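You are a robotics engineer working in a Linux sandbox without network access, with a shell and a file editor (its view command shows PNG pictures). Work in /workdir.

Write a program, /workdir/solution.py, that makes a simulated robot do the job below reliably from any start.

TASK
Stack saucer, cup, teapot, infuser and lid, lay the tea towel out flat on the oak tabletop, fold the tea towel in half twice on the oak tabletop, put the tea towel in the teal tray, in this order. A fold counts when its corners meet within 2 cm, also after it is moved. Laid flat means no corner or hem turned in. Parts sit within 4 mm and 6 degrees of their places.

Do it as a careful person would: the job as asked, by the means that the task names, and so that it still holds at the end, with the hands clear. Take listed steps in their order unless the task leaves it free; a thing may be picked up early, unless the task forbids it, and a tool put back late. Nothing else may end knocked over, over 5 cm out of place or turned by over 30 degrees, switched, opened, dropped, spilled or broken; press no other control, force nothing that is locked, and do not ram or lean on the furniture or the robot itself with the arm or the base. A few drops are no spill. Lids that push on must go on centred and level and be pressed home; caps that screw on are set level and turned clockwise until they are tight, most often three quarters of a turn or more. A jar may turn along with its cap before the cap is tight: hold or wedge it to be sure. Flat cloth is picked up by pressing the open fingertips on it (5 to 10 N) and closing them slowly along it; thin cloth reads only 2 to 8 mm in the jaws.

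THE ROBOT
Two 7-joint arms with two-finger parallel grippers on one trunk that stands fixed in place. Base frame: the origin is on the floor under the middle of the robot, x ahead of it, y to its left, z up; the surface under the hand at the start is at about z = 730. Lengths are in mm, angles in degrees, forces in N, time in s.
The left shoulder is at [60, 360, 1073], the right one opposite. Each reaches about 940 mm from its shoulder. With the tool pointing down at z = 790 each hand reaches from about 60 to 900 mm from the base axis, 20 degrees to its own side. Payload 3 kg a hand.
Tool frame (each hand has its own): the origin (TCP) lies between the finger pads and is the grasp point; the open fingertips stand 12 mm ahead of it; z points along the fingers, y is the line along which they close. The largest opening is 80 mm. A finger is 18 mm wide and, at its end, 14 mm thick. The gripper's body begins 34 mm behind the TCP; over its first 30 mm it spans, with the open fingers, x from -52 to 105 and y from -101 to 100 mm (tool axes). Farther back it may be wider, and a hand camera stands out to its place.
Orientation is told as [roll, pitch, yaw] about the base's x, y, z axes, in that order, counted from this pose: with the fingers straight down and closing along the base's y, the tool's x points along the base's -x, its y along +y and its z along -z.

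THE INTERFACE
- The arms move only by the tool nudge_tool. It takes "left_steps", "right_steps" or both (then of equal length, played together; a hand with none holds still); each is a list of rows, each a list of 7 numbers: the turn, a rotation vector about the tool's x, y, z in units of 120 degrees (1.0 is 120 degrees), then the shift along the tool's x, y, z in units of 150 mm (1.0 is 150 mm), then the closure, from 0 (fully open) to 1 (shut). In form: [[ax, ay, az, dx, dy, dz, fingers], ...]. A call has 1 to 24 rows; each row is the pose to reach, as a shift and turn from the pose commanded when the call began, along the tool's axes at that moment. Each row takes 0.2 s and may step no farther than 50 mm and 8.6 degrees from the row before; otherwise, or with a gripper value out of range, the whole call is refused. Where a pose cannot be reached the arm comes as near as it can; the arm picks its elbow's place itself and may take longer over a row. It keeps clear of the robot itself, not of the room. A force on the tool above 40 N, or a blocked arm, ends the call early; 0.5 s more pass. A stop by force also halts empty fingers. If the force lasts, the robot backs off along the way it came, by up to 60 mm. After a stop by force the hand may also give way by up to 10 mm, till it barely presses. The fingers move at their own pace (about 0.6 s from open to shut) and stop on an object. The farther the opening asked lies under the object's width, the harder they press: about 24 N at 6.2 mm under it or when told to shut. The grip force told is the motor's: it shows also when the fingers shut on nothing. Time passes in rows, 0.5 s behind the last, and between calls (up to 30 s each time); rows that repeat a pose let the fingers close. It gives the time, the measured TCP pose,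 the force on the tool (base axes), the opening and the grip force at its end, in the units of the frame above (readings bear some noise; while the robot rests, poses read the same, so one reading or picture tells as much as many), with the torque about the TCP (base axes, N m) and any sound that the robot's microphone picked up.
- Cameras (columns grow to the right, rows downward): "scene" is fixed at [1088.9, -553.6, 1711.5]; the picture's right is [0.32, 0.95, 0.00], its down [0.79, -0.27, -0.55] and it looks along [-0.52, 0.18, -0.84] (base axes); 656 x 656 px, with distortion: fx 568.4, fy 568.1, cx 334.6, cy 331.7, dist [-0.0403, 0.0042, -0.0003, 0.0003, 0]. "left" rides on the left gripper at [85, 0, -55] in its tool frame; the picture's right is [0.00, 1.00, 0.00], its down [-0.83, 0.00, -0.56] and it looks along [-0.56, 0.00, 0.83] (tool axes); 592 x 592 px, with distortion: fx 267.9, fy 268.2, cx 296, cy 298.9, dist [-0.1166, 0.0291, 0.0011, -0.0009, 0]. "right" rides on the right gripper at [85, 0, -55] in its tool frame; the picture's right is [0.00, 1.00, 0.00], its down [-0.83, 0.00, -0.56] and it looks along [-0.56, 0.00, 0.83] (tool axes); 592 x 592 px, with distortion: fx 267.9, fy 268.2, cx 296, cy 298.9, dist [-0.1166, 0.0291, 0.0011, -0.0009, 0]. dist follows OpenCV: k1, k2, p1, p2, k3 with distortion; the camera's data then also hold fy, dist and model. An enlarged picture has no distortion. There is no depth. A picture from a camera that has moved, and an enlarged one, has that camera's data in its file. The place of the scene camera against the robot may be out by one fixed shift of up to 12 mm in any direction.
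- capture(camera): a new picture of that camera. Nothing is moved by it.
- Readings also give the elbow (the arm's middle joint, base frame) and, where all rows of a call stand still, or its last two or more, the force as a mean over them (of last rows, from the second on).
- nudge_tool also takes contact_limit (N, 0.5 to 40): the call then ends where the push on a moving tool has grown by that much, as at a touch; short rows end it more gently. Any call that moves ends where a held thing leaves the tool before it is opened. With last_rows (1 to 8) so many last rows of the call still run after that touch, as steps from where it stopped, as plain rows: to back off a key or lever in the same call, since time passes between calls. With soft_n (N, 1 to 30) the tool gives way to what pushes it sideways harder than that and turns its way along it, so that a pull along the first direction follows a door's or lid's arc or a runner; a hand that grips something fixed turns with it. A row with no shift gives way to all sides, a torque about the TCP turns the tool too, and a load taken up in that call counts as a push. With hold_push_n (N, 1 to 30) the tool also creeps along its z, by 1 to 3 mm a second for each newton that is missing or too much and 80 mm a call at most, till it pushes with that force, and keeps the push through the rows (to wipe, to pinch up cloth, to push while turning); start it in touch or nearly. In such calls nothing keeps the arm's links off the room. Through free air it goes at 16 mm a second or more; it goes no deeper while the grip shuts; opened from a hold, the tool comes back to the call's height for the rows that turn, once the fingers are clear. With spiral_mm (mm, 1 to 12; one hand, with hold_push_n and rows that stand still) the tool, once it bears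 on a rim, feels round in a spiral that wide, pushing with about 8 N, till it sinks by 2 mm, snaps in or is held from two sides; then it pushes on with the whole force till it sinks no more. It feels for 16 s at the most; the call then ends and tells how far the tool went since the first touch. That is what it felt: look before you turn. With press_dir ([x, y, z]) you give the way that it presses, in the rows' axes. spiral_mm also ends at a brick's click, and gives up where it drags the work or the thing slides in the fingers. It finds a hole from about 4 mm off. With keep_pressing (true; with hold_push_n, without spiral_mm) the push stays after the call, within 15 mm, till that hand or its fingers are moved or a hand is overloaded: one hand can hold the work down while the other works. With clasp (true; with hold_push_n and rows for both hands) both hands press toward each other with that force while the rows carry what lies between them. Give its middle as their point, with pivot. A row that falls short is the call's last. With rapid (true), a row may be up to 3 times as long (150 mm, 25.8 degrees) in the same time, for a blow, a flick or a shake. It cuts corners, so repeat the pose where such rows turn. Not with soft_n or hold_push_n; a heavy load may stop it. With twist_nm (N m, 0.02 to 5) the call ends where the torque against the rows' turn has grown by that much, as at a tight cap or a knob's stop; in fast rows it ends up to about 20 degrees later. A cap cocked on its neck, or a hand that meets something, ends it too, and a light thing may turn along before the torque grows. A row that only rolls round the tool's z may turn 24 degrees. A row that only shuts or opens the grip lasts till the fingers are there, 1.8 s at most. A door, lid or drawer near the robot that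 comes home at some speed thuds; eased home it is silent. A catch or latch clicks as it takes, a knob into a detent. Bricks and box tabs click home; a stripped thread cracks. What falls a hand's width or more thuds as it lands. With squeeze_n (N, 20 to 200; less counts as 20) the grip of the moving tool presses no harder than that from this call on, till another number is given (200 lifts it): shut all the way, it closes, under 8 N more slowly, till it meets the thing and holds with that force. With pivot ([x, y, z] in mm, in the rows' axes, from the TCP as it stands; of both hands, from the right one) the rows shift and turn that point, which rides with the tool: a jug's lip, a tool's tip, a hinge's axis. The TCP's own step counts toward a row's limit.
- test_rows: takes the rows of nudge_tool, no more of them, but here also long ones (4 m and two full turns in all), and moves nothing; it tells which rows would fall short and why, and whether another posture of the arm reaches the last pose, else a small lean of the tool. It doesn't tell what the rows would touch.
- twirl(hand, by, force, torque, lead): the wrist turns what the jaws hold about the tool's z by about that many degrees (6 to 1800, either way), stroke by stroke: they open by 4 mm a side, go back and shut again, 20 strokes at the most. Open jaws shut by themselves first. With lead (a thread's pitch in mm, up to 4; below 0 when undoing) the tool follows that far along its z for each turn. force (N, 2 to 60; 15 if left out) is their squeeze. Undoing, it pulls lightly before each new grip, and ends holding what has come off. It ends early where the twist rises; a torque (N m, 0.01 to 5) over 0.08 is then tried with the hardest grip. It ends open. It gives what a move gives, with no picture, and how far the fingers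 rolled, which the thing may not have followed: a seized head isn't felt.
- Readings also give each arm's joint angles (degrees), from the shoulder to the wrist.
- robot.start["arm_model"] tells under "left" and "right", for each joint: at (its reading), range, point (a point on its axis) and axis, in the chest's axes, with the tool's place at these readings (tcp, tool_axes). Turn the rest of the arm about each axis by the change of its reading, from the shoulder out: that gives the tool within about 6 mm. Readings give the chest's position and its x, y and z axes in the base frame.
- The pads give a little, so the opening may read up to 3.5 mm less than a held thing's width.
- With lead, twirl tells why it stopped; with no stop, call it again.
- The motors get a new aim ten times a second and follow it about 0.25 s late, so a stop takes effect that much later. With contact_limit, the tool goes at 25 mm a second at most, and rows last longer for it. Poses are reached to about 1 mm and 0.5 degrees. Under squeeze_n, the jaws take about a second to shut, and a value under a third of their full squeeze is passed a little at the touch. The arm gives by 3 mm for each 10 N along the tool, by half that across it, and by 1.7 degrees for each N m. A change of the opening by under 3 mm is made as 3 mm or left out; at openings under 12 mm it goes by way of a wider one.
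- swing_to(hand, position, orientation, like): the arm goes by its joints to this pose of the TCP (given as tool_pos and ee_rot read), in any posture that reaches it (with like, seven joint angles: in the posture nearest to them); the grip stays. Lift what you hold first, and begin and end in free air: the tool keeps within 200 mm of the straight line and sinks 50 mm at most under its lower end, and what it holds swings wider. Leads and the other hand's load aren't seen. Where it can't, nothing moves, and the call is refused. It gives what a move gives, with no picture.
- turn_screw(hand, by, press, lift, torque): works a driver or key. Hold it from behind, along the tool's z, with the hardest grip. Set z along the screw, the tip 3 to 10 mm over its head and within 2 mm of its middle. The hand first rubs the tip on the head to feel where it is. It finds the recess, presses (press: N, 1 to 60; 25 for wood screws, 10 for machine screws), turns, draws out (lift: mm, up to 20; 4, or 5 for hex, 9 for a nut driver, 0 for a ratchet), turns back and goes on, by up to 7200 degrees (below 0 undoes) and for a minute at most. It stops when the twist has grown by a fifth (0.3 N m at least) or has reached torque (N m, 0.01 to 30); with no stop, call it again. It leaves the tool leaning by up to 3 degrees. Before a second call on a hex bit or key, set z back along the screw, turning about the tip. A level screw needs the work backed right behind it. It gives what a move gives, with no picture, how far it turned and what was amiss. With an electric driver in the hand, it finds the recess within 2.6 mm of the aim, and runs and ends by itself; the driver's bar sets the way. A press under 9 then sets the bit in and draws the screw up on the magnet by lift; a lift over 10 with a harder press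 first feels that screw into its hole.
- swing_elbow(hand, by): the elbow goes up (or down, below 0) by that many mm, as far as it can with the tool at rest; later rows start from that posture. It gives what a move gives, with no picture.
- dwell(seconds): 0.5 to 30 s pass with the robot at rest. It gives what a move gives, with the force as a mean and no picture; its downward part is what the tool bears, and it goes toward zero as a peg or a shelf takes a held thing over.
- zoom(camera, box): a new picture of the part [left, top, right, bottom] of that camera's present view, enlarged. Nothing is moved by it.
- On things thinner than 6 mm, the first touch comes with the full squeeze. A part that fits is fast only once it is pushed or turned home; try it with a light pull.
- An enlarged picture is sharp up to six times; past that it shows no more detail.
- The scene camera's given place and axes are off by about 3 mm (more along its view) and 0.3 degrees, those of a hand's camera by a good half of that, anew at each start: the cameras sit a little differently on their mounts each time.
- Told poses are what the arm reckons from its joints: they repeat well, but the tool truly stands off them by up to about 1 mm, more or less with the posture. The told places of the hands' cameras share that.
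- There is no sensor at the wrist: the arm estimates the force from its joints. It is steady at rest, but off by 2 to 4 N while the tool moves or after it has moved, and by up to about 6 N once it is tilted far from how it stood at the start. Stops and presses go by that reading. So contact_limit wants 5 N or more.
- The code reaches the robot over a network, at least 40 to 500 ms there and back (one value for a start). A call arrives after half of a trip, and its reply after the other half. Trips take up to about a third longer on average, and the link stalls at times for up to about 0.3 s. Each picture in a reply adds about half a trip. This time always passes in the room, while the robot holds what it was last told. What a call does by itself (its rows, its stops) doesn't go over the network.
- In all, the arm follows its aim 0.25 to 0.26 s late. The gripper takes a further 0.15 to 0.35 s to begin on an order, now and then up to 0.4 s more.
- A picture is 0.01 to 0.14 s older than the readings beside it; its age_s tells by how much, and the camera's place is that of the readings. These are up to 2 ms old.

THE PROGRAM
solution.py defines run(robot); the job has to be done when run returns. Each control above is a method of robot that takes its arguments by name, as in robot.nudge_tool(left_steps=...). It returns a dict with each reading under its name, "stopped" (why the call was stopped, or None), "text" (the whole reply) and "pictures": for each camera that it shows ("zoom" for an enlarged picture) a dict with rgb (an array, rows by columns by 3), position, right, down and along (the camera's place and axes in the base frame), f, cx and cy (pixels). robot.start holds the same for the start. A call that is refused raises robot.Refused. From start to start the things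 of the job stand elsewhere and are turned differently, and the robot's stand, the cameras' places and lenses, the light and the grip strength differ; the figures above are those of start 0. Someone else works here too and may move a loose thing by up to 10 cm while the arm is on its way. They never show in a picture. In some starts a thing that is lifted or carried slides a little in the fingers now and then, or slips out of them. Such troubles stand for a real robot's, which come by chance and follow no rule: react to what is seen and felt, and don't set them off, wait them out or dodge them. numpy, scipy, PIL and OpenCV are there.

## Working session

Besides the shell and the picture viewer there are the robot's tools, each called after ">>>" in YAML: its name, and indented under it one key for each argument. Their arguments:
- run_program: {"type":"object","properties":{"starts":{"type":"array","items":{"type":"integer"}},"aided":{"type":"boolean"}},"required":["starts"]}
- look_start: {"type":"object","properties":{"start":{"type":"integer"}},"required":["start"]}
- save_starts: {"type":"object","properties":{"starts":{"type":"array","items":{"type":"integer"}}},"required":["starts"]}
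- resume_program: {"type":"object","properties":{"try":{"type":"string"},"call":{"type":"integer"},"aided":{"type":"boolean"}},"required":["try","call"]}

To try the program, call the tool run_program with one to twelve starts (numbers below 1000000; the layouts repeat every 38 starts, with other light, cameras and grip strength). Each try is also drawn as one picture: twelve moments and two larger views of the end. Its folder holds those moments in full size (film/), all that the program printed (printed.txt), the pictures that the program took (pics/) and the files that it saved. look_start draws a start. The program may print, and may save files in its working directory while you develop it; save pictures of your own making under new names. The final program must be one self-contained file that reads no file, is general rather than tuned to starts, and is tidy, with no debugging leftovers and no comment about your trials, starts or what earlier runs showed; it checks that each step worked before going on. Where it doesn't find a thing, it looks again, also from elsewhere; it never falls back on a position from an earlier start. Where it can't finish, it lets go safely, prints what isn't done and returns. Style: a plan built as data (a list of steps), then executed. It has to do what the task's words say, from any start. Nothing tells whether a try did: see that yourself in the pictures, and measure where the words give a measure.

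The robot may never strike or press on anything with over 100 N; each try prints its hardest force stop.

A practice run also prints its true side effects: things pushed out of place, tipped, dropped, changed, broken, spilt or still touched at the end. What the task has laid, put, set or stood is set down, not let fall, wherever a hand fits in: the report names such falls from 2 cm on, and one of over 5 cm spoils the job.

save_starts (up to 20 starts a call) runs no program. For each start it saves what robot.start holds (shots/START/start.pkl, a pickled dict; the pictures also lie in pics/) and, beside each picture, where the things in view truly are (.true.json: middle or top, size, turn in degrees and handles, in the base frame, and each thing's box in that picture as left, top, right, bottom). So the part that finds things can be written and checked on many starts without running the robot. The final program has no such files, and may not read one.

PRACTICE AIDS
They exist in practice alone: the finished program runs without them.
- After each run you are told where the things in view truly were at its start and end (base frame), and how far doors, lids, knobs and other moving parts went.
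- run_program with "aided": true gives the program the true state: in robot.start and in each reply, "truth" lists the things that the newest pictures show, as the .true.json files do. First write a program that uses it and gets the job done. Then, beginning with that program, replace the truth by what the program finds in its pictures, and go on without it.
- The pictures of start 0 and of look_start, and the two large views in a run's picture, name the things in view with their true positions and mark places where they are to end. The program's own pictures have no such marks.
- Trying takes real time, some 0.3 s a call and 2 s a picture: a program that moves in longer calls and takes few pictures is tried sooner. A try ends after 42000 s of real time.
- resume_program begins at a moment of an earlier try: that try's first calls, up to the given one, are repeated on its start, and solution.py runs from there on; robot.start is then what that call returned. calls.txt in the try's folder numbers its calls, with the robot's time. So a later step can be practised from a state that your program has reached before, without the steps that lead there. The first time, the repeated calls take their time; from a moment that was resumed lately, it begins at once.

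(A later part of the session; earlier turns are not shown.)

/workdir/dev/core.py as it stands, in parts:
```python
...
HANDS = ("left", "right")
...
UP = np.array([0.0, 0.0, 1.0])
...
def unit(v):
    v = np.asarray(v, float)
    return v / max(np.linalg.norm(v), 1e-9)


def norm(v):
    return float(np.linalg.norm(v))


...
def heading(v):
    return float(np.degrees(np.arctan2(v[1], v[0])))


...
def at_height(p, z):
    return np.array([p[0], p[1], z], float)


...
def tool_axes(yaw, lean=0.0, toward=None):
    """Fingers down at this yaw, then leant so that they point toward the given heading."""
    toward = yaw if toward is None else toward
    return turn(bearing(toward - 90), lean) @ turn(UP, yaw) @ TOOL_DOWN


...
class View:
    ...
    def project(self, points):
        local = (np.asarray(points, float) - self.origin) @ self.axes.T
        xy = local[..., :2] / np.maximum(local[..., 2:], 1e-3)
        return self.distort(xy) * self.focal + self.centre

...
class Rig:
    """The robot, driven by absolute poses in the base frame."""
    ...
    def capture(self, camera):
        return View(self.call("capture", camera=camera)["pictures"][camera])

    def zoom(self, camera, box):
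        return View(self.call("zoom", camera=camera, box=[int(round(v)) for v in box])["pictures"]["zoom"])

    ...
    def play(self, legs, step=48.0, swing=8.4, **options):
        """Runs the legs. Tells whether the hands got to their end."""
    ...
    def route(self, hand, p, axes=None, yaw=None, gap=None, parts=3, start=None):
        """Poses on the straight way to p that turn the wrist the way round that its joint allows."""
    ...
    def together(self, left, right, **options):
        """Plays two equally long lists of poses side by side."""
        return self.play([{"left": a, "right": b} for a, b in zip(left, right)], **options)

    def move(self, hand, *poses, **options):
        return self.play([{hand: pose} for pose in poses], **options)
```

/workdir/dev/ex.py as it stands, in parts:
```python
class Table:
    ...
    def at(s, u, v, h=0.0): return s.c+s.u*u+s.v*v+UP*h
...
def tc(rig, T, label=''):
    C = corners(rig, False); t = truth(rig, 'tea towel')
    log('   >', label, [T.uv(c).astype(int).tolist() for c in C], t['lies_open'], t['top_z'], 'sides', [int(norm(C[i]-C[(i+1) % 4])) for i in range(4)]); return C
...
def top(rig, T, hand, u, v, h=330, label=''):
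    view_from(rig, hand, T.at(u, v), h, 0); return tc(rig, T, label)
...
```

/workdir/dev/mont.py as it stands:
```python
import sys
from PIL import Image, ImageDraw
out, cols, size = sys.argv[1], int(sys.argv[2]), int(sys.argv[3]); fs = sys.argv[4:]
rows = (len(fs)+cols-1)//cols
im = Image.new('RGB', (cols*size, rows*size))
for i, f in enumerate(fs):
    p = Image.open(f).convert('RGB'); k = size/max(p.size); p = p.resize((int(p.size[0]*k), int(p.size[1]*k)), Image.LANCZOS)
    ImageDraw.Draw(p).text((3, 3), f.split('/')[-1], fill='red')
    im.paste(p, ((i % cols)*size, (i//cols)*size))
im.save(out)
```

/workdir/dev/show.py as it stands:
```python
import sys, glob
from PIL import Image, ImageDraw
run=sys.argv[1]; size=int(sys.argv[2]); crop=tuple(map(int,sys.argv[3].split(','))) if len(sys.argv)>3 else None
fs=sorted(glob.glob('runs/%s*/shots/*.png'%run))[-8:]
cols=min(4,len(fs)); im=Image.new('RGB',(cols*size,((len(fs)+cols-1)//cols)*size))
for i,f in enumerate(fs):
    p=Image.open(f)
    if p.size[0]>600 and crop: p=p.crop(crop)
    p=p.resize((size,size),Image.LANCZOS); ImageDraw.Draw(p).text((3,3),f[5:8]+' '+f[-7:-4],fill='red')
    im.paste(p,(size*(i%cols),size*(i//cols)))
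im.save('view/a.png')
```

```bash
cd /workdir; cat runs/023_start19/log.txt | cut -c1-250 | grep -E ">|STOP|\[6\]|short|capt"; python dev/show.py 023 450 160,210,480,530
```

```text
#2 nudge_tool L[14] [381.2, -80.9, 885.9] [0.3, -9.5, 0.3] F[0.4, 0.2, 0.5] w60.0/0 t=156.1 real=11  left hand out of reach, approached as far as the arm can: row 12 (row 12: the arm would meet the other arm; short by 16.0 mm and 1.0 degrees)
#4 nudge_tool L[6] [385.2, -99.0, 745.7] [-0.3, -9.7, 0.0] F[-0.8, -0.65, 8.24] w8.0/14 R[6] [524.4, -95.3, 746.1] [0.1, -9.8, -179.0] F[-0.4, -1.22, 8.04] w12.4/24 t=164.3 real=84 
#6 capture scene real=4 
   > hang [[-61, 55, 31], [-74, 30, 50], [-160, -28, 1], [-156, 44, 9]] 0.14 900.0 sides [33, 115, 73, 98]
#8 capture scene real=3 
   > laid [[-63, 19, 1], [-87, -22, 8], [-167, -44, 1], [-154, 42, 10]] 0.27 767.0 sides [48, 83, 88, 94]
#12 capture right real=2 
   > top [[-59, 20, 1], [-87, -22, 7], [-167, -42, 1], [-154, 42, 10]] 0.29 769.0 sides [51, 82, 86, 97]
```

View /workdir/view/a.png

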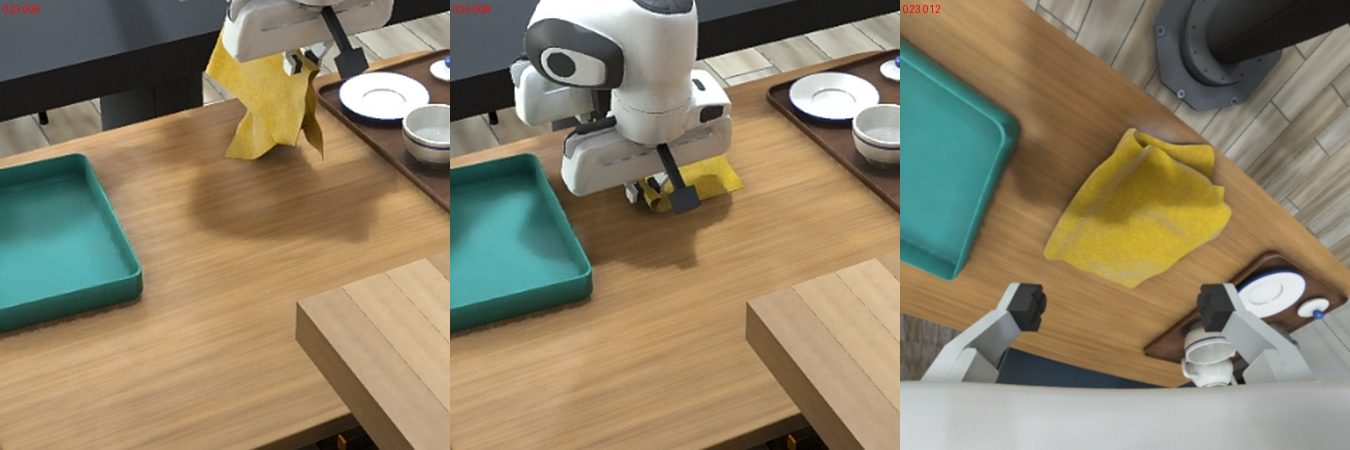

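```bash
cd /workdir
cat >> dev/ex.py <<'E'
def scene_zoom(rig, p, half=55):
    if not hasattr(rig, 'sv'): rig.sv = rig.capture('scene')
    x, y = rig.sv.project(p); return rig.zoom('scene', [x-half, y-half, x+half, y+half])
E
cat > dev/e10.py <<'E'
def run(robot):
    rig = Rig(robot); T = Table(np.array([611., -50, 730]), 0.0)
    g = T.at(-82, -50); R = tool_axes(1)
    rig.move('right', *rig.route('right', at_height(g, 800), R, gap=60), (at_height(g, 751), R, 60))
    RL = tool_axes(180, 50, 200); rig.move('left', *rig.route('left', T.at(60, 10, 70), RL, gap=80))
    rig.play([{'right': (), 'rows': 4}, {'right': (None, None, 30)}, {'right': ()}], hold_push_n=8)
    scene_zoom(rig, g+UP*20, 40)
    rig.play([{'right': (), 'rows': 1}, {'right': (None, None, 0)}, {'right': ()}], hold_push_n=8)
    scene_zoom(rig, g+UP*20, 40)
    rig.move('right', (at_height(g, 765),)); scene_zoom(rig, g+UP*20, 40); tc(rig, T)
    rig.move('right', (at_height(g, 800),)); scene_zoom(rig, g+UP*30, 40); tc(rig, T)
E
sed -i "/RL = tool_axes(180, 50/d" dev/e10.py
cat dev/core.py dev/dbg.py dev/ex.py dev/e10.py > solution.py
```

```text
(no output)
```

>>> resume_program:
  try: "017_start19"
  call: 62
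  aided: true

```text
start 19: the program ran to its end; ended at 159 s after 10 calls; force stops 0; side effects: ts towel is still touched; picture: runs/024_start19/film.png
truly, at the start (base frame, mm): blue-rimmed saucer middle [437.0, 164.0, 741.0], turned -87.0 degrees; wide teacup middle [572.0, 172.0, 759.0], turned 93.0 degrees; little teapot middle [655.0, 253.0, 770.0], turned -87.0 degrees; tea infuser middle [500.0, 291.0, 758.0], turned -87.0 degrees; teapot lid middle [413.0, 285.0, 748.0], turned -87.0 degrees; tea towel middle [628.0, -46.0, 749.0], its own corners [[557.0, -26.0, 731.0], [538.0, -110.0, 731.0], [588.0, -102.0, 775.0], [679.0, 67.0, 731.0]], 23% lying open; oak tabletop top [611.0, -50.0, 730.0], turned -90.0 degrees; basket top [524.0, -347.0, 734.0], turned -95.0 degrees; teal tray middle [524.0, -347.0, 747.0], turned -95.0 degrees; wooden tea tray middle [539.0, 218.0, 737.0], turned -87.0 degrees; lock cover middle [830.0, -228.0, 623.0], turned -90.0 degrees; lock case middle [790.0, -50.0, 615.0], turned -90.0 degrees; cover board middle [790.0, -288.0, 607.0], turned -90.0 degrees
truly, at the end (base frame, mm): blue-rimmed saucer middle [437.0, 164.0, 741.0], turned -87.0 degrees; wide teacup middle [572.0, 172.0, 759.0], turned 93.0 degrees; little teapot middle [655.0, 253.0, 770.0], turned -87.0 degrees; tea infuser middle [500.0, 291.0, 758.0], turned -87.0 degrees; teapot lid middle [413.0, 285.0, 748.0], turned -87.0 degrees; tea towel middle [468.0, -96.0, 742.0], its own corners [[578.0, 1.0, 736.0], [572.0, -162.0, 731.0], [563.0, -215.0, 731.0], [551.0, 8.0, 736.0]], 44% lying open; oak tabletop top [611.0, -50.0, 730.0], turned -90.0 degrees; basket top [524.0, -347.0, 734.0], turned -95.0 degrees;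 teal tray middle [524.0, -347.0, 747.0], turned -95.0 degrees; wooden tea tray middle [539.0, 218.0, 737.0], turned -87.0 degrees; lock case middle [790.0, -50.0, 615.0], turned -90.0 degrees; lock cover middle [830.0, -228.0, 623.0], turned -90.0 degrees; cover board middle [790.0, -288.0, 607.0], turned -90.0 degrees; folded yellow t-shirt middle [715.0, -329.0, 458.0], turned -91.0 degrees
```

```bash
cd /workdir; cat runs/024_start19/log.txt | cut -c1-250 | grep -E ">|STOP|nudge"; python dev/mont.py view/a.png 4 420 $(ls runs/024_start19/shots/*.png | tail -4)
```

```text
#1 nudge_tool R[8] [528.7, -100.1, 750.8] [-0.4, 0.2, 1.0] F[0.4, -2.0, 1.2] w60.0/0 t=150.4 real=7 
#2 nudge_tool R[6] [529.0, -100.1, 744.9] [-0.1, -0.3, 1.2] F[0.24, -0.71, 6.04] w28.0/1 t=154.0 real=42 
#5 nudge_tool R[3] [529.1, -100.3, 744.9] [0.0, -0.1, 1.0] F[-0.44, 0.09, 8.0] w12.8/23 t=157.2 real=33 
#7 nudge_tool R[1] [527.9, -100.2, 761.7] [-0.2, 0.2, 1.0] F[1.0, -0.5, -1.2] w12.8/23 t=158.1 real=9 
   >  [[-48, 72, 7], [-47, -144, 1], [-48, -165, 1], [-58, 58, 4]] 0.46 766.0 sides [216, 21, 223, 17]
#9 nudge_tool R[1] [527.8, -100.7, 797.0] [-0.1, 0.2, 1.0] F[-1.9, 1.3, 0.4] w12.8/23 t=159.0 real=7 
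   >  [[-33, 51, 6], [-39, -112, 1], [-48, -165, 1], [-60, 57, 6]] 0.44 802.0 sides [163, 53, 223, 27]
```

View /workdir/view/a.png

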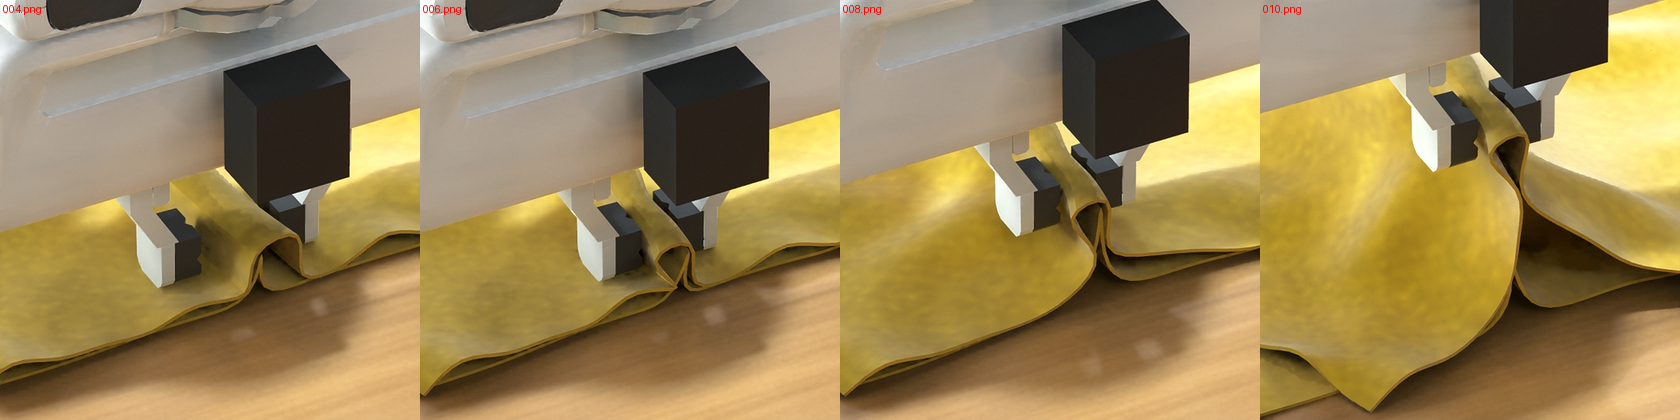

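```bash
cd /workdir; python - <<'E'
from PIL import Image
import pickle, numpy as np
a=Image.open('runs/024_start19/shots/010.png'); b=Image.open('runs/024_start19/shots/004.png')
d=pickle.load(open('runs/024_start19/shots/010.pkl','rb'))['pic']
print(a.size, d['f'], np.linalg.norm(np.array(d['position'])-[529,-100,770]), d['right'])
im=Image.new('RGB',(1500,750)); im.paste(a.crop((60,130,656,656)).resize((850,750),Image.LANCZOS),(0,0)); im.paste(b.crop((250,280,560,580)).resize((650,629),Image.LANCZOS),(850,0)); im.save('view/a.png')
E
```

```text
(656, 656) 7000.1 1419.2175449873778 [0.4421 0.897  0.    ]
```

View /workdir/view/a.png

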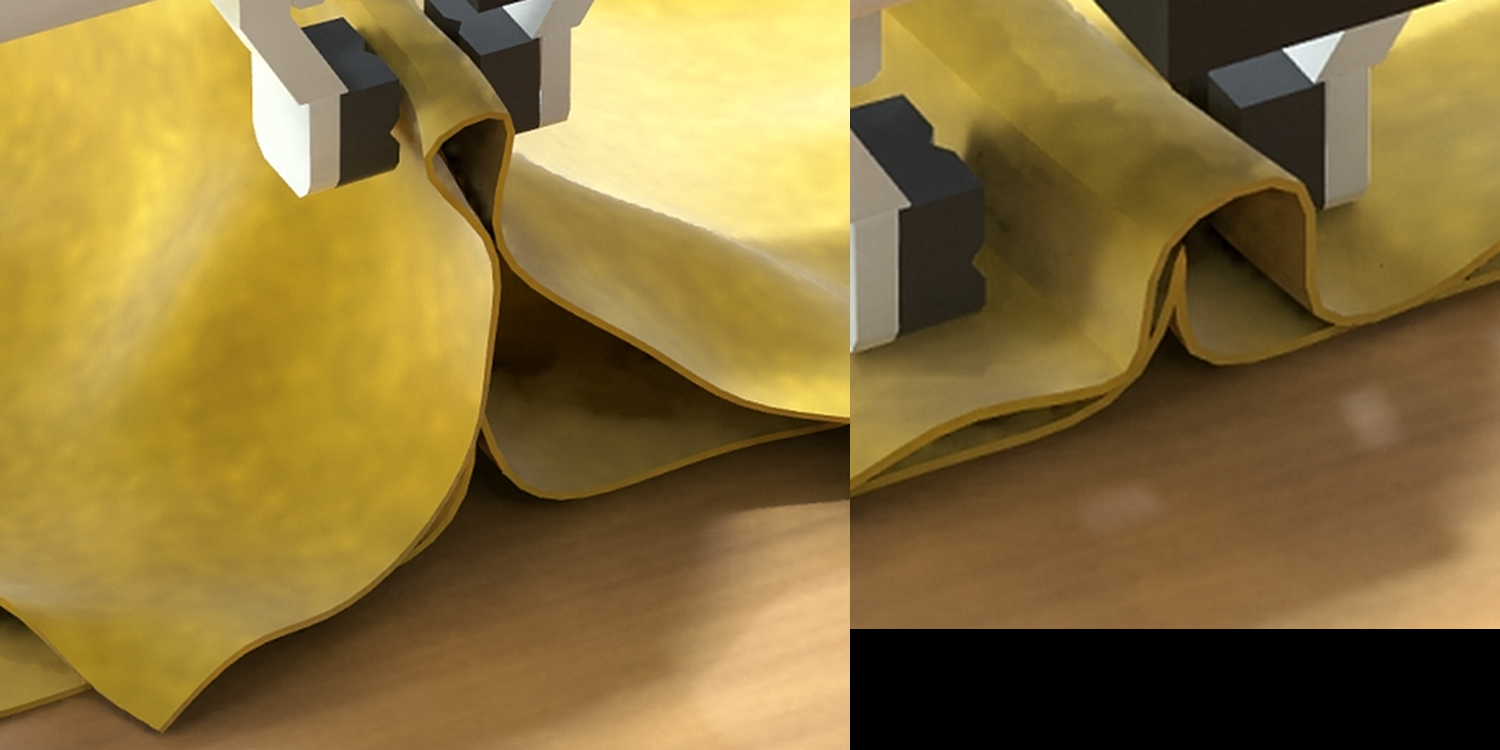

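```bash
cd /workdir
cat > dev/e10.py <<'E'
def run(robot):
    rig = Rig(robot); T = Table(np.array([611., -50, 730]), 0.0)
    k = int(open('/workdir/dev/k.txt').read()); open('/workdir/dev/k.txt', 'w').write(str(k+1))
    rig.capture('scene'); C = tc(rig, T)
    for off in [(0, 0), (7, 7)][k]:
        pass
    off = (0, 7)[k]
    e1 = unit(at_height(C[0]+C[1]-C[2]-C[3], 0)); e2 = np.cross(UP, e1)
    far = C[0]-e2*(135+off)-e1*22; near = (C[2]+C[3])/2-e2*off+e1*36
    yaw = heading(e1)
    RL, RR = tool_axes(yaw), tool_axes(yaw)
    rig.together(rig.route('left', at_height(near, 820), RL, gap=60), rig.route('right', at_height(far, 820), RR, gap=60))
    rig.together([(at_height(near, 750), RL)], [(at_height(far, 750), RR)], step=30)
    rig.play([dict({h: () for h in HANDS}, rows=5)], hold_push_n=7)
    rig.play([{h: (None, None, 0) for h in HANDS}])
    scene_zoom(rig, far+UP*20, 40); tc(rig, T, 'pinched')
    rig.together([(at_height(near, 900), RL)], [(at_height(far, 900), RR)], step=30)
    scene_zoom(rig, far+UP*110, 70); tc(rig, T, 'hang')
    rig.together([(at_height(near+e2*60, 900), RL), (at_height(near+e2*50, 865), RL), (at_height(near-e2*30, 795), RL), (at_height(near-e2*80, 752), RL)], [(at_height(far+e2*60, 900), RR), (at_height(far+e2*50, 865), RR), (at_height(far-e2*30, 795), RR), (at_height(far-e2*80, 752), RR)], step=25)
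    rig.play([{h: (None, None, 50) for h in HANDS}, {h: () for h in HANDS}, {h: (rig.aim[h][0]+UP*100,) for h in HANDS}])
    rig.move('left', *rig.route('left', np.array([380., 380, 1080]), tool_axes(0)))
    C = top(rig, T, 'right', -80, -50, 330, 'top')
E
echo 0 > dev/k.txt; cat dev/core.py dev/dbg.py dev/ex.py dev/e10.py > solution.py
```

```text
(no output)
```

>>> resume_program:
  try: "017_start19"
  call: 52
  aided: true

```text
start 19: the program ran to its end; ended at 146 s after 14 calls; force stops 0; side effects: none; picture: runs/025_start19/film.png
truly, at the start (base frame, mm): blue-rimmed saucer middle [437.0, 164.0, 741.0], turned -87.0 degrees; wide teacup middle [572.0, 172.0, 759.0], turned 93.0 degrees; little teapot middle [655.0, 253.0, 770.0], turned -87.0 degrees; tea infuser middle [500.0, 291.0, 758.0], turned -87.0 degrees; teapot lid middle [413.0, 285.0, 748.0], turned -87.0 degrees; tea towel middle [628.0, -46.0, 749.0], its own corners [[557.0, -26.0, 731.0], [538.0, -110.0, 731.0], [588.0, -102.0, 775.0], [679.0, 67.0, 731.0]], 23% lying open; oak tabletop top [611.0, -50.0, 730.0], turned -90.0 degrees; basket top [524.0, -347.0, 734.0], turned -95.0 degrees; teal tray middle [524.0, -347.0, 747.0], turned -95.0 degrees; wooden tea tray middle [539.0, 218.0, 737.0], turned -87.0 degrees; lock cover middle [830.0, -228.0, 623.0], turned -90.0 degrees; lock case middle [790.0, -50.0, 615.0], turned -90.0 degrees; cover board middle [790.0, -288.0, 607.0], turned -90.0 degrees
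truly, at the end (base frame, mm): blue-rimmed saucer middle [437.0, 164.0, 741.0], turned -87.0 degrees; wide teacup middle [572.0, 172.0, 759.0], turned 93.0 degrees; little teapot middle [655.0, 253.0, 770.0], turned -87.0 degrees; tea infuser middle [500.0, 291.0, 758.0], turned -87.0 degrees; teapot lid middle [413.0, 285.0, 748.0], turned -87.0 degrees; tea towel middle [521.0, -118.0, 733.0], its own corners [[720.0, -59.0, 745.0], [716.0, -64.0, 740.0], [325.0, -52.0, 731.0], [344.0, -65.0, 733.0]], 51% lying open; oak tabletop top [611.0, -50.0, 730.0], turned -90.0 degrees; basket top [524.0, -347.0, 734.0], turned -95.0 degrees; teal tray middle [524.0, -347.0, 747.0], turned -95.0 degrees; wooden tea tray middle [539.0, 218.0, 737.0], turned -87.0 degrees
```

>>> resume_program:
  try: "017_start19"
  call: 52
  aided: true

```text
start 19: the program ran to its end; ended at 145 s after 14 calls; force stops 0; side effects: none; picture: runs/026_start19/film.png
truly, at the start (base frame, mm): blue-rimmed saucer middle [437.0, 164.0, 741.0], turned -87.0 degrees; wide teacup middle [572.0, 172.0, 759.0], turned 93.0 degrees; little teapot middle [655.0, 253.0, 770.0], turned -87.0 degrees; tea infuser middle [500.0, 291.0, 758.0], turned -87.0 degrees; teapot lid middle [413.0, 285.0, 748.0], turned -87.0 degrees; tea towel middle [628.0, -46.0, 749.0], its own corners [[557.0, -26.0, 731.0], [538.0, -110.0, 731.0], [588.0, -102.0, 775.0], [679.0, 67.0, 731.0]], 23% lying open; oak tabletop top [611.0, -50.0, 730.0], turned -90.0 degrees; basket top [524.0, -347.0, 734.0], turned -95.0 degrees; teal tray middle [524.0, -347.0, 747.0], turned -95.0 degrees; wooden tea tray middle [539.0, 218.0, 737.0], turned -87.0 degrees; lock cover middle [830.0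, -228.0, 623.0], turned -90.0 degrees; lock case middle [790.0, -50.0, 615.0], turned -90.0 degrees; cover board middle [790.0, -288.0, 607.0], turned -90.0 degrees
truly, at the end (base frame, mm): blue-rimmed saucer middle [437.0, 164.0, 741.0], turned -87.0 degrees; wide teacup middle [572.0, 172.0, 759.0], turned 93.0 degrees; little teapot middle [655.0, 253.0, 770.0], turned -87.0 degrees; tea infuser middle [500.0, 291.0, 758.0], turned -87.0 degrees; teapot lid middle [413.0, 285.0, 748.0], turned -87.0 degrees; tea towel middle [522.0, -124.0, 733.0], its own corners [[722.0, -64.0, 731.0], [700.0, -73.0, 736.0], [320.0, -78.0, 731.0], [349.0, -54.0, 731.0]], 54% lying open; oak tabletop top [611.0, -50.0, 730.0], turned -90.0 degrees; basket top [524.0, -347.0, 734.0], turned -95.0 degrees; teal tray middle [524.0, -347.0, 747.0], turned -95.0 degrees; wooden tea tray middle [539.0, 218.0, 737.0], turned -87.0 degrees
```

```bash
cd /workdir; cat runs/02[56]_start19/log.txt | cut -c1-250 | grep -E ">|STOP|\[1\]|short"; python dev/mont.py view/a.png 3 420 $(ls runs/025_start19/shots/*.png | tail -3) $(ls runs/026_start19/shots/*.png | tail -3)
```

```text
   >  [[112, 86, 6], [99, -186, 1], [-289, -173, 1], [-280, 94, 1]] 1.0 740.0 sides [272, 388, 268, 392]
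#5 nudge_tool L[1] [363.2, -90.1, 743.9] [-0.1, -0.2, -1.6] F[-0.13, -0.18, 6.81] w2.4/7 R[1] [698.8, -99.1, 743.9] [0.0, -0.1, -1.7] F[-1.96, -0.75, 6.5] w3.2/6 t=133.0 real=30 
   > pinched [[114, 65, 6], [103, -161, 1], [-287, -153, 1], [-280, 72, 1]] 0.86 749.0 sides [226, 390, 226, 394]
   > hang [[107, -39, 30], [101, -49, 39], [-287, -45, 33], [-269, -45, 42]] 0.1 902.0 sides [14, 388, 20, 376]
   > top [[109, -8, 15], [105, -13, 10], [-286, -2, 1], [-267, -15, 3]] 0.51 746.0 sides [8, 391, 23, 376]
   >  [[112, 86, 6], [99, -186, 1], [-289, -173, 1], [-280, 94, 1]] 1.0 740.0 sides [272, 388, 268, 392]
#5 nudge_tool L[1] [363.1, -97.4, 743.9] [0.1, -0.2, -1.7] F[0.68, -0.4, 6.76] w2.4/7 R[1] [697.9, -104.3, 744.1] [0.3, -0.3, -1.7] F[-1.49, 0.08, 6.35] w3.2/4 t=131.4 real=114 
   > pinched [[115, 62, 5], [102, -163, 1], [-288, -147, 1], [-277, 80, 1]] 0.86 749.0 sides [225, 390, 228, 392]
   > hang [[114, -57, 32], [96, -60, 39], [-286, -43, 51], [-272, -51, 23]] 0.1 901.0 sides [19, 382, 32, 386]
   > top [[111, -13, 1], [89, -22, 6], [-291, -28, 1], [-262, -4, 1]] 0.54 748.0 sides [24, 380, 37, 373]
```

View /workdir/view/a.png

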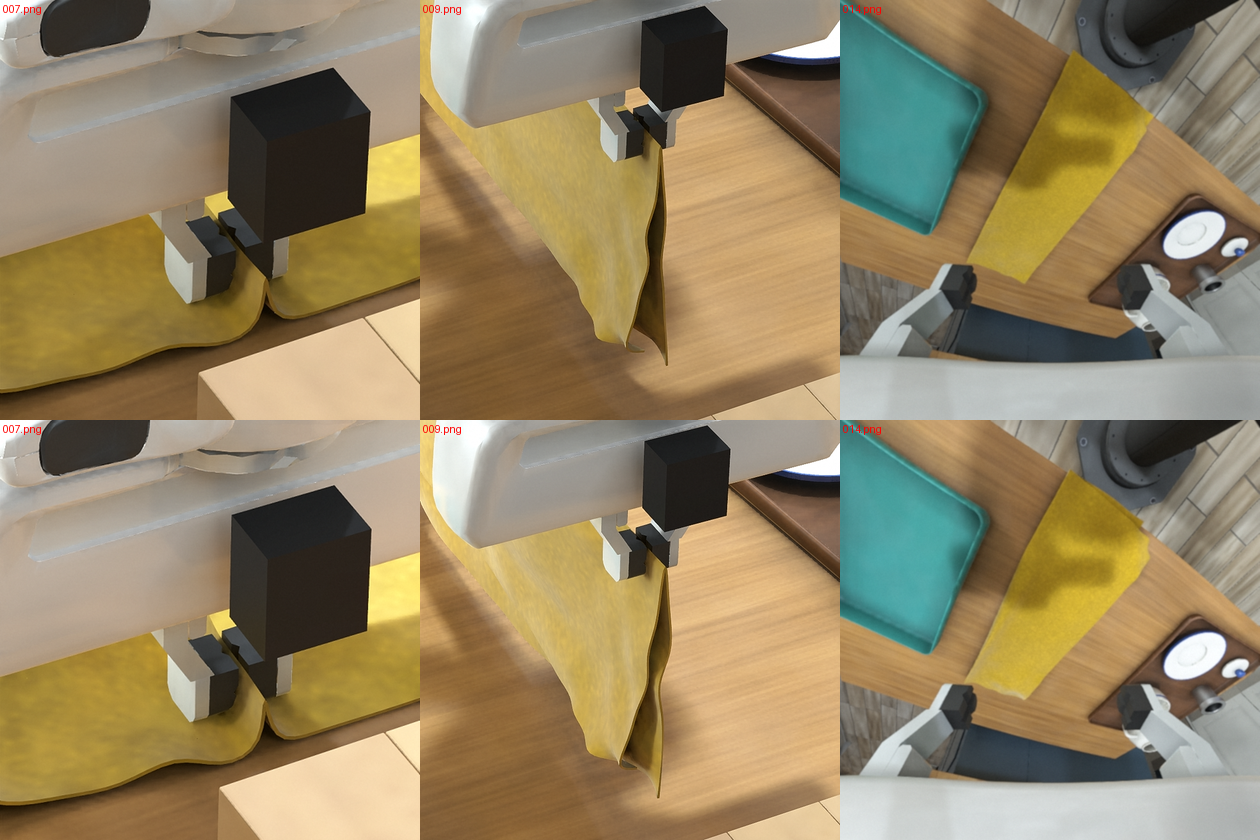

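```bash
cd /workdir; wc -l dev/*.py; cat dev/core.py
```

```text
  245 dev/core.py
   43 dev/dbg.py
   12 dev/e1.py
   22 dev/e10.py
   48 dev/e2.py
   42 dev/e3.py
   20 dev/e4.py
   10 dev/e5.py
   13 dev/e6.py
   16 dev/e7.py
   19 dev/e8.py
   26 dev/e9.py
   46 dev/ex.py
   60 dev/lib0.py
   10 dev/mont.py
   30 dev/p1.py
   23 dev/p2.py
   25 dev/p3.py
   11 dev/show.py
   22 dev/summ.py
   17 dev/summ2.py
   18 dev/tv.py
  778 total
import time

import cv2
import numpy as np
from scipy import ndimage, optimize
from scipy.spatial.transform import Rotation

HANDS = ("left", "right")
TABLE_Z = 730.0
UP = np.array([0.0, 0.0, 1.0])
TOOL_DOWN = np.diag([-1.0, 1.0, -1.0])
SHOULDER = {"left": np.array([60.0, 360.0, 1073.0]), "right": np.array([60.0, -360.0, 1073.0])}
CAMERA_AT = np.array([85.0, 0.0, -55.0])
CAMERA_ALONG = np.array([-0.5606, 0.0, 0.8281])
TIP = 12.0
OPEN = 80.0


# ---------------------------------------------------------------- geometry

def unit(v):
    v = np.asarray(v, float)
    return v / max(np.linalg.norm(v), 1e-9)


def norm(v):
    return float(np.linalg.norm(v))


def wrap(angle, period=360.0):
    return (angle + period / 2) % period - period / 2


def heading(v):
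    return float(np.degrees(np.arctan2(v[1], v[0])))


def bearing(angle):
    return np.array([np.cos(np.radians(angle)), np.sin(np.radians(angle)), 0.0])


def at_height(p, z):
    return np.array([p[0], p[1], z], float)


def turn(axis, angle):
    return Rotation.from_rotvec(unit(axis) * np.radians(angle)).as_matrix()


def angle_between(a, b):
    return float(np.degrees(Rotation.from_matrix(a.T @ b).magnitude()))


def tool_axes(yaw, lean=0.0, toward=None):
    """Fingers down at this yaw, then leant so that they point toward the given heading."""
    toward = yaw if toward is None else toward
    return turn(bearing(toward - 90), lean) @ turn(UP, yaw) @ TOOL_DOWN


def yaw_of(axes):
    """The yaw that tool_axes was given for these axes."""
    z = axes[:, 2]
    lean = np.degrees(np.arccos(np.clip(-z[2], -1, 1)))
    return heading((turn(bearing(heading(z) - 90), -lean) @ axes)[:, 1]) - 90.0


def other(hand):
    return "left" if hand == "right" else "right"


def azimuth(hand, p):
    return heading(np.asarray(p)[:2] - SHOULDER[hand][:2])


def wrist_roll(hand, p, yaw):
    """How far the last joint stands from the middle of its range at this yaw (it ends at 164)."""
    return wrap(yaw - azimuth(hand, p) - (45.0 if hand == "right" else -45.0))


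def wrist_distance(hand, p, axes):
    """Distance from the shoulder to the wrist centre when the tool stands at this pose."""
    z = axes[:, 2]
    outward = bearing(azimuth(hand, p))
    side = unit(np.cross(np.cross(UP, outward), z) * -1.0)
    return norm(p - 207.0 * z - 88.0 * side - SHOULDER[hand])


def within_reach(hand, p, axes, margin=0.0):
    return 228.0 + margin <= wrist_distance(hand, np.asarray(p, float), axes) <= 712.0 - margin


def leant_for_reach(hand, p, yaw, most=75.0):
    """The most upright tool at this yaw that reaches p, leant along the arm as needed."""
    toward = azimuth(hand, p)
    leans = sorted(np.arange(-30.0, most + 1, 2.5), key=abs)
    poses = [tool_axes(yaw, lean, toward) for lean in leans]
    for axes in poses:
        if within_reach(hand, p, axes, 10.0):
            return axes
    return min(poses, key=lambda axes: abs(wrist_distance(hand, np.asarray(p, float), axes) - 470.0))


# ---------------------------------------------------------------- cameras

class View:
    """A picture with its camera model."""

    def __init__(self, picture):
        self.rgb = np.asarray(picture["rgb"])
        self.origin = np.asarray(picture["position"], float)
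        self.axes = np.array([picture["right"], picture["down"], picture["along"]], float)
        self.focal = np.array([picture["f"], picture.get("fy") or picture["f"]], float)
        self.centre = np.array([picture["cx"], picture["cy"]], float)
        dist = picture.get("dist")
        self.dist = np.zeros(5) if dist is None else np.asarray(dist, float)

    def distort(self, xy):
        k1, k2, p1, p2, k3 = self.dist
        x, y = xy[..., 0], xy[..., 1]
        r2 = np.minimum(x * x + y * y, 6.0)
        k = 1 + r2 * (k1 + r2 * (k2 + r2 * k3))
        return np.stack([x * k + 2 * p1 * x * y + p2 * (r2 + 2 * x * x),
                         y * k + p1 * (r2 + 2 * y * y) + 2 * p2 * x * y], -1)

    def project(self, points):
        local = (np.asarray(points, float) - self.origin) @ self.axes.T
        xy = local[..., :2] / np.maximum(local[..., 2:], 1e-3)
        return self.distort(xy) * self.focal + self.centre

    def rays(self, pixels):
        seen = (np.asarray(pixels, float) - self.centre) / self.focal
        xy = seen.copy()
        for _ in range(12):
            xy += seen - self.distort(xy)
        return np.concatenate([xy, np.ones_like(xy[..., :1])], -1) @ self.axes

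    def on_level(self, pixels, z):
        rays = self.rays(pixels)
        return self.origin + rays * ((z - self.origin[2]) / rays[..., 2:])


# ---------------------------------------------------------------- motion

class Rig:
    """The robot, driven by absolute poses in the base frame."""

    def __init__(self, robot):
        self.robot = robot
        self.reading = robot.start
        self.aim = {hand: self.pose(hand) for hand in HANDS}
        self.gap = {hand: self.width(hand) if self.width(hand) > 10 else 0.0 for hand in HANDS}

    def call(self, control, **arguments):
        reply = getattr(self.robot, control)(**arguments)
        if "left_tool_pos" in reply:
            self.reading = reply
        return reply

    def pose(self, hand):
        rotation = Rotation.from_euler("xyz", self.reading[hand + "_ee_rot"], degrees=True)
        return np.array(self.reading[hand + "_tool_pos"], float), rotation.as_matrix() @ TOOL_DOWN

    def width(self, hand):
        return float(self.reading[hand + "_width"])

    def force(self, hand):
        return np.array(self.reading.get(hand + "_mean force", self.reading[hand + "_wrist_force"]), float)

    def capture(self, camera):
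        return View(self.call("capture", camera=camera)["pictures"][camera])

    def zoom(self, camera, box):
        return View(self.call("zoom", camera=camera, box=[int(round(v)) for v in box])["pictures"]["zoom"])

    def samples(self, legs, step, swing):
        """Cuts legs ({hand: (position, axes, gap)}, None = as before) into rows that the arms may take."""
        hands = [hand for hand in HANDS if any(hand in leg for leg in legs)]
        now = {hand: (*self.aim[hand], self.gap[hand]) for hand in hands}
        rows = []
        for leg in legs:
            goal = {}
            for hand in hands:
                wanted = tuple(leg.get(hand, ())) + (None,) * 3
                goal[hand] = tuple(old if new is None else new for old, new in zip(now[hand], wanted))
            count = leg.get("rows", 1)
            for hand in hands:
                count = max(count, norm(goal[hand][0] - now[hand][0]) / leg.get("step", step),
                            angle_between(now[hand][1], goal[hand][1]) / swing)
            count = int(np.ceil(count - 1e-6))
            for share in np.arange(1, count + 1) / count:
                row = {}
                for hand in hands:
                    (p, axes, gap), (q, goal_axes, goal_gap) = now[hand], goal[hand]
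                    spin = Rotation.from_matrix(axes.T @ goal_axes).as_rotvec()
                    row[hand] = (p + (q - p) * share, axes @ Rotation.from_rotvec(spin * share).as_matrix(),
                                 gap + (goal_gap - gap) * share)
                rows.append(row)
            now = goal
        return rows

    def steps(self, hand, rows):
        origin, base = self.aim[hand]
        return [[float(v) for v in (*np.degrees(Rotation.from_matrix(base.T @ axes).as_rotvec()) / 120.0,
                                    *base.T @ (p - origin) / 150.0, np.clip(round(1 - gap / OPEN, 6), 0, 1))]
                for p, axes, gap in (row[hand] for row in rows)]

    def play(self, legs, step=48.0, swing=8.4, **options):
        """Runs the legs. Tells whether the hands got to their end."""
        rows = self.samples(legs, step, swing)
        while rows:
            part, rows = rows[:21], rows[21:]
            reply = self.call("nudge_tool", **{hand + "_steps": self.steps(hand, part) for hand in part[0]}, **options)
            arrived = not reply["stopped"]
            for hand, (p, axes, gap) in part[-1].items():
                true_p, true_axes = self.pose(hand)
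                near = norm(true_p - p) < 15.0 and angle_between(true_axes, axes) < 4.0
                exact = near and not reply["stopped"] and "hold_push_n" not in options
                self.aim[hand] = (p, axes) if exact else (true_p, true_axes)
                self.gap[hand] = gap
                arrived = arrived and near
            if not arrived:
                return False
        return True

    def route(self, hand, p, axes=None, yaw=None, gap=None, parts=3, start=None):
        """Poses on the straight way to p that turn the wrist the way round that its joint allows."""
        origin, base = start or self.aim[hand]
        yaw = yaw_of(axes) if yaw is None else yaw
        first, last = wrist_roll(hand, origin, yaw_of(base)), wrist_roll(hand, p, yaw)
        final = leant_for_reach(hand, p, yaw) if axes is None else axes
        poses = []
        for share in np.arange(1, parts) / parts:
            q = origin + (p - origin) * share
            z = unit(base[:, 2] * (1 - share) + final[:, 2] * share)
            spin = first + (last - first) * share - wrist_roll(hand, q, 0.0)
            between = tool_axes(spin, np.degrees(np.arccos(np.clip(-z[2], -1, 1))), heading(z))
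            poses.append((q, between if within_reach(hand, q, between) else leant_for_reach(hand, q, spin), gap))
        return poses + [(p, final, gap)]

    def together(self, left, right, **options):
        """Plays two equally long lists of poses side by side."""
        return self.play([{"left": a, "right": b} for a, b in zip(left, right)], **options)

    def move(self, hand, *poses, **options):
        return self.play([{hand: pose} for pose in poses], **options)
```

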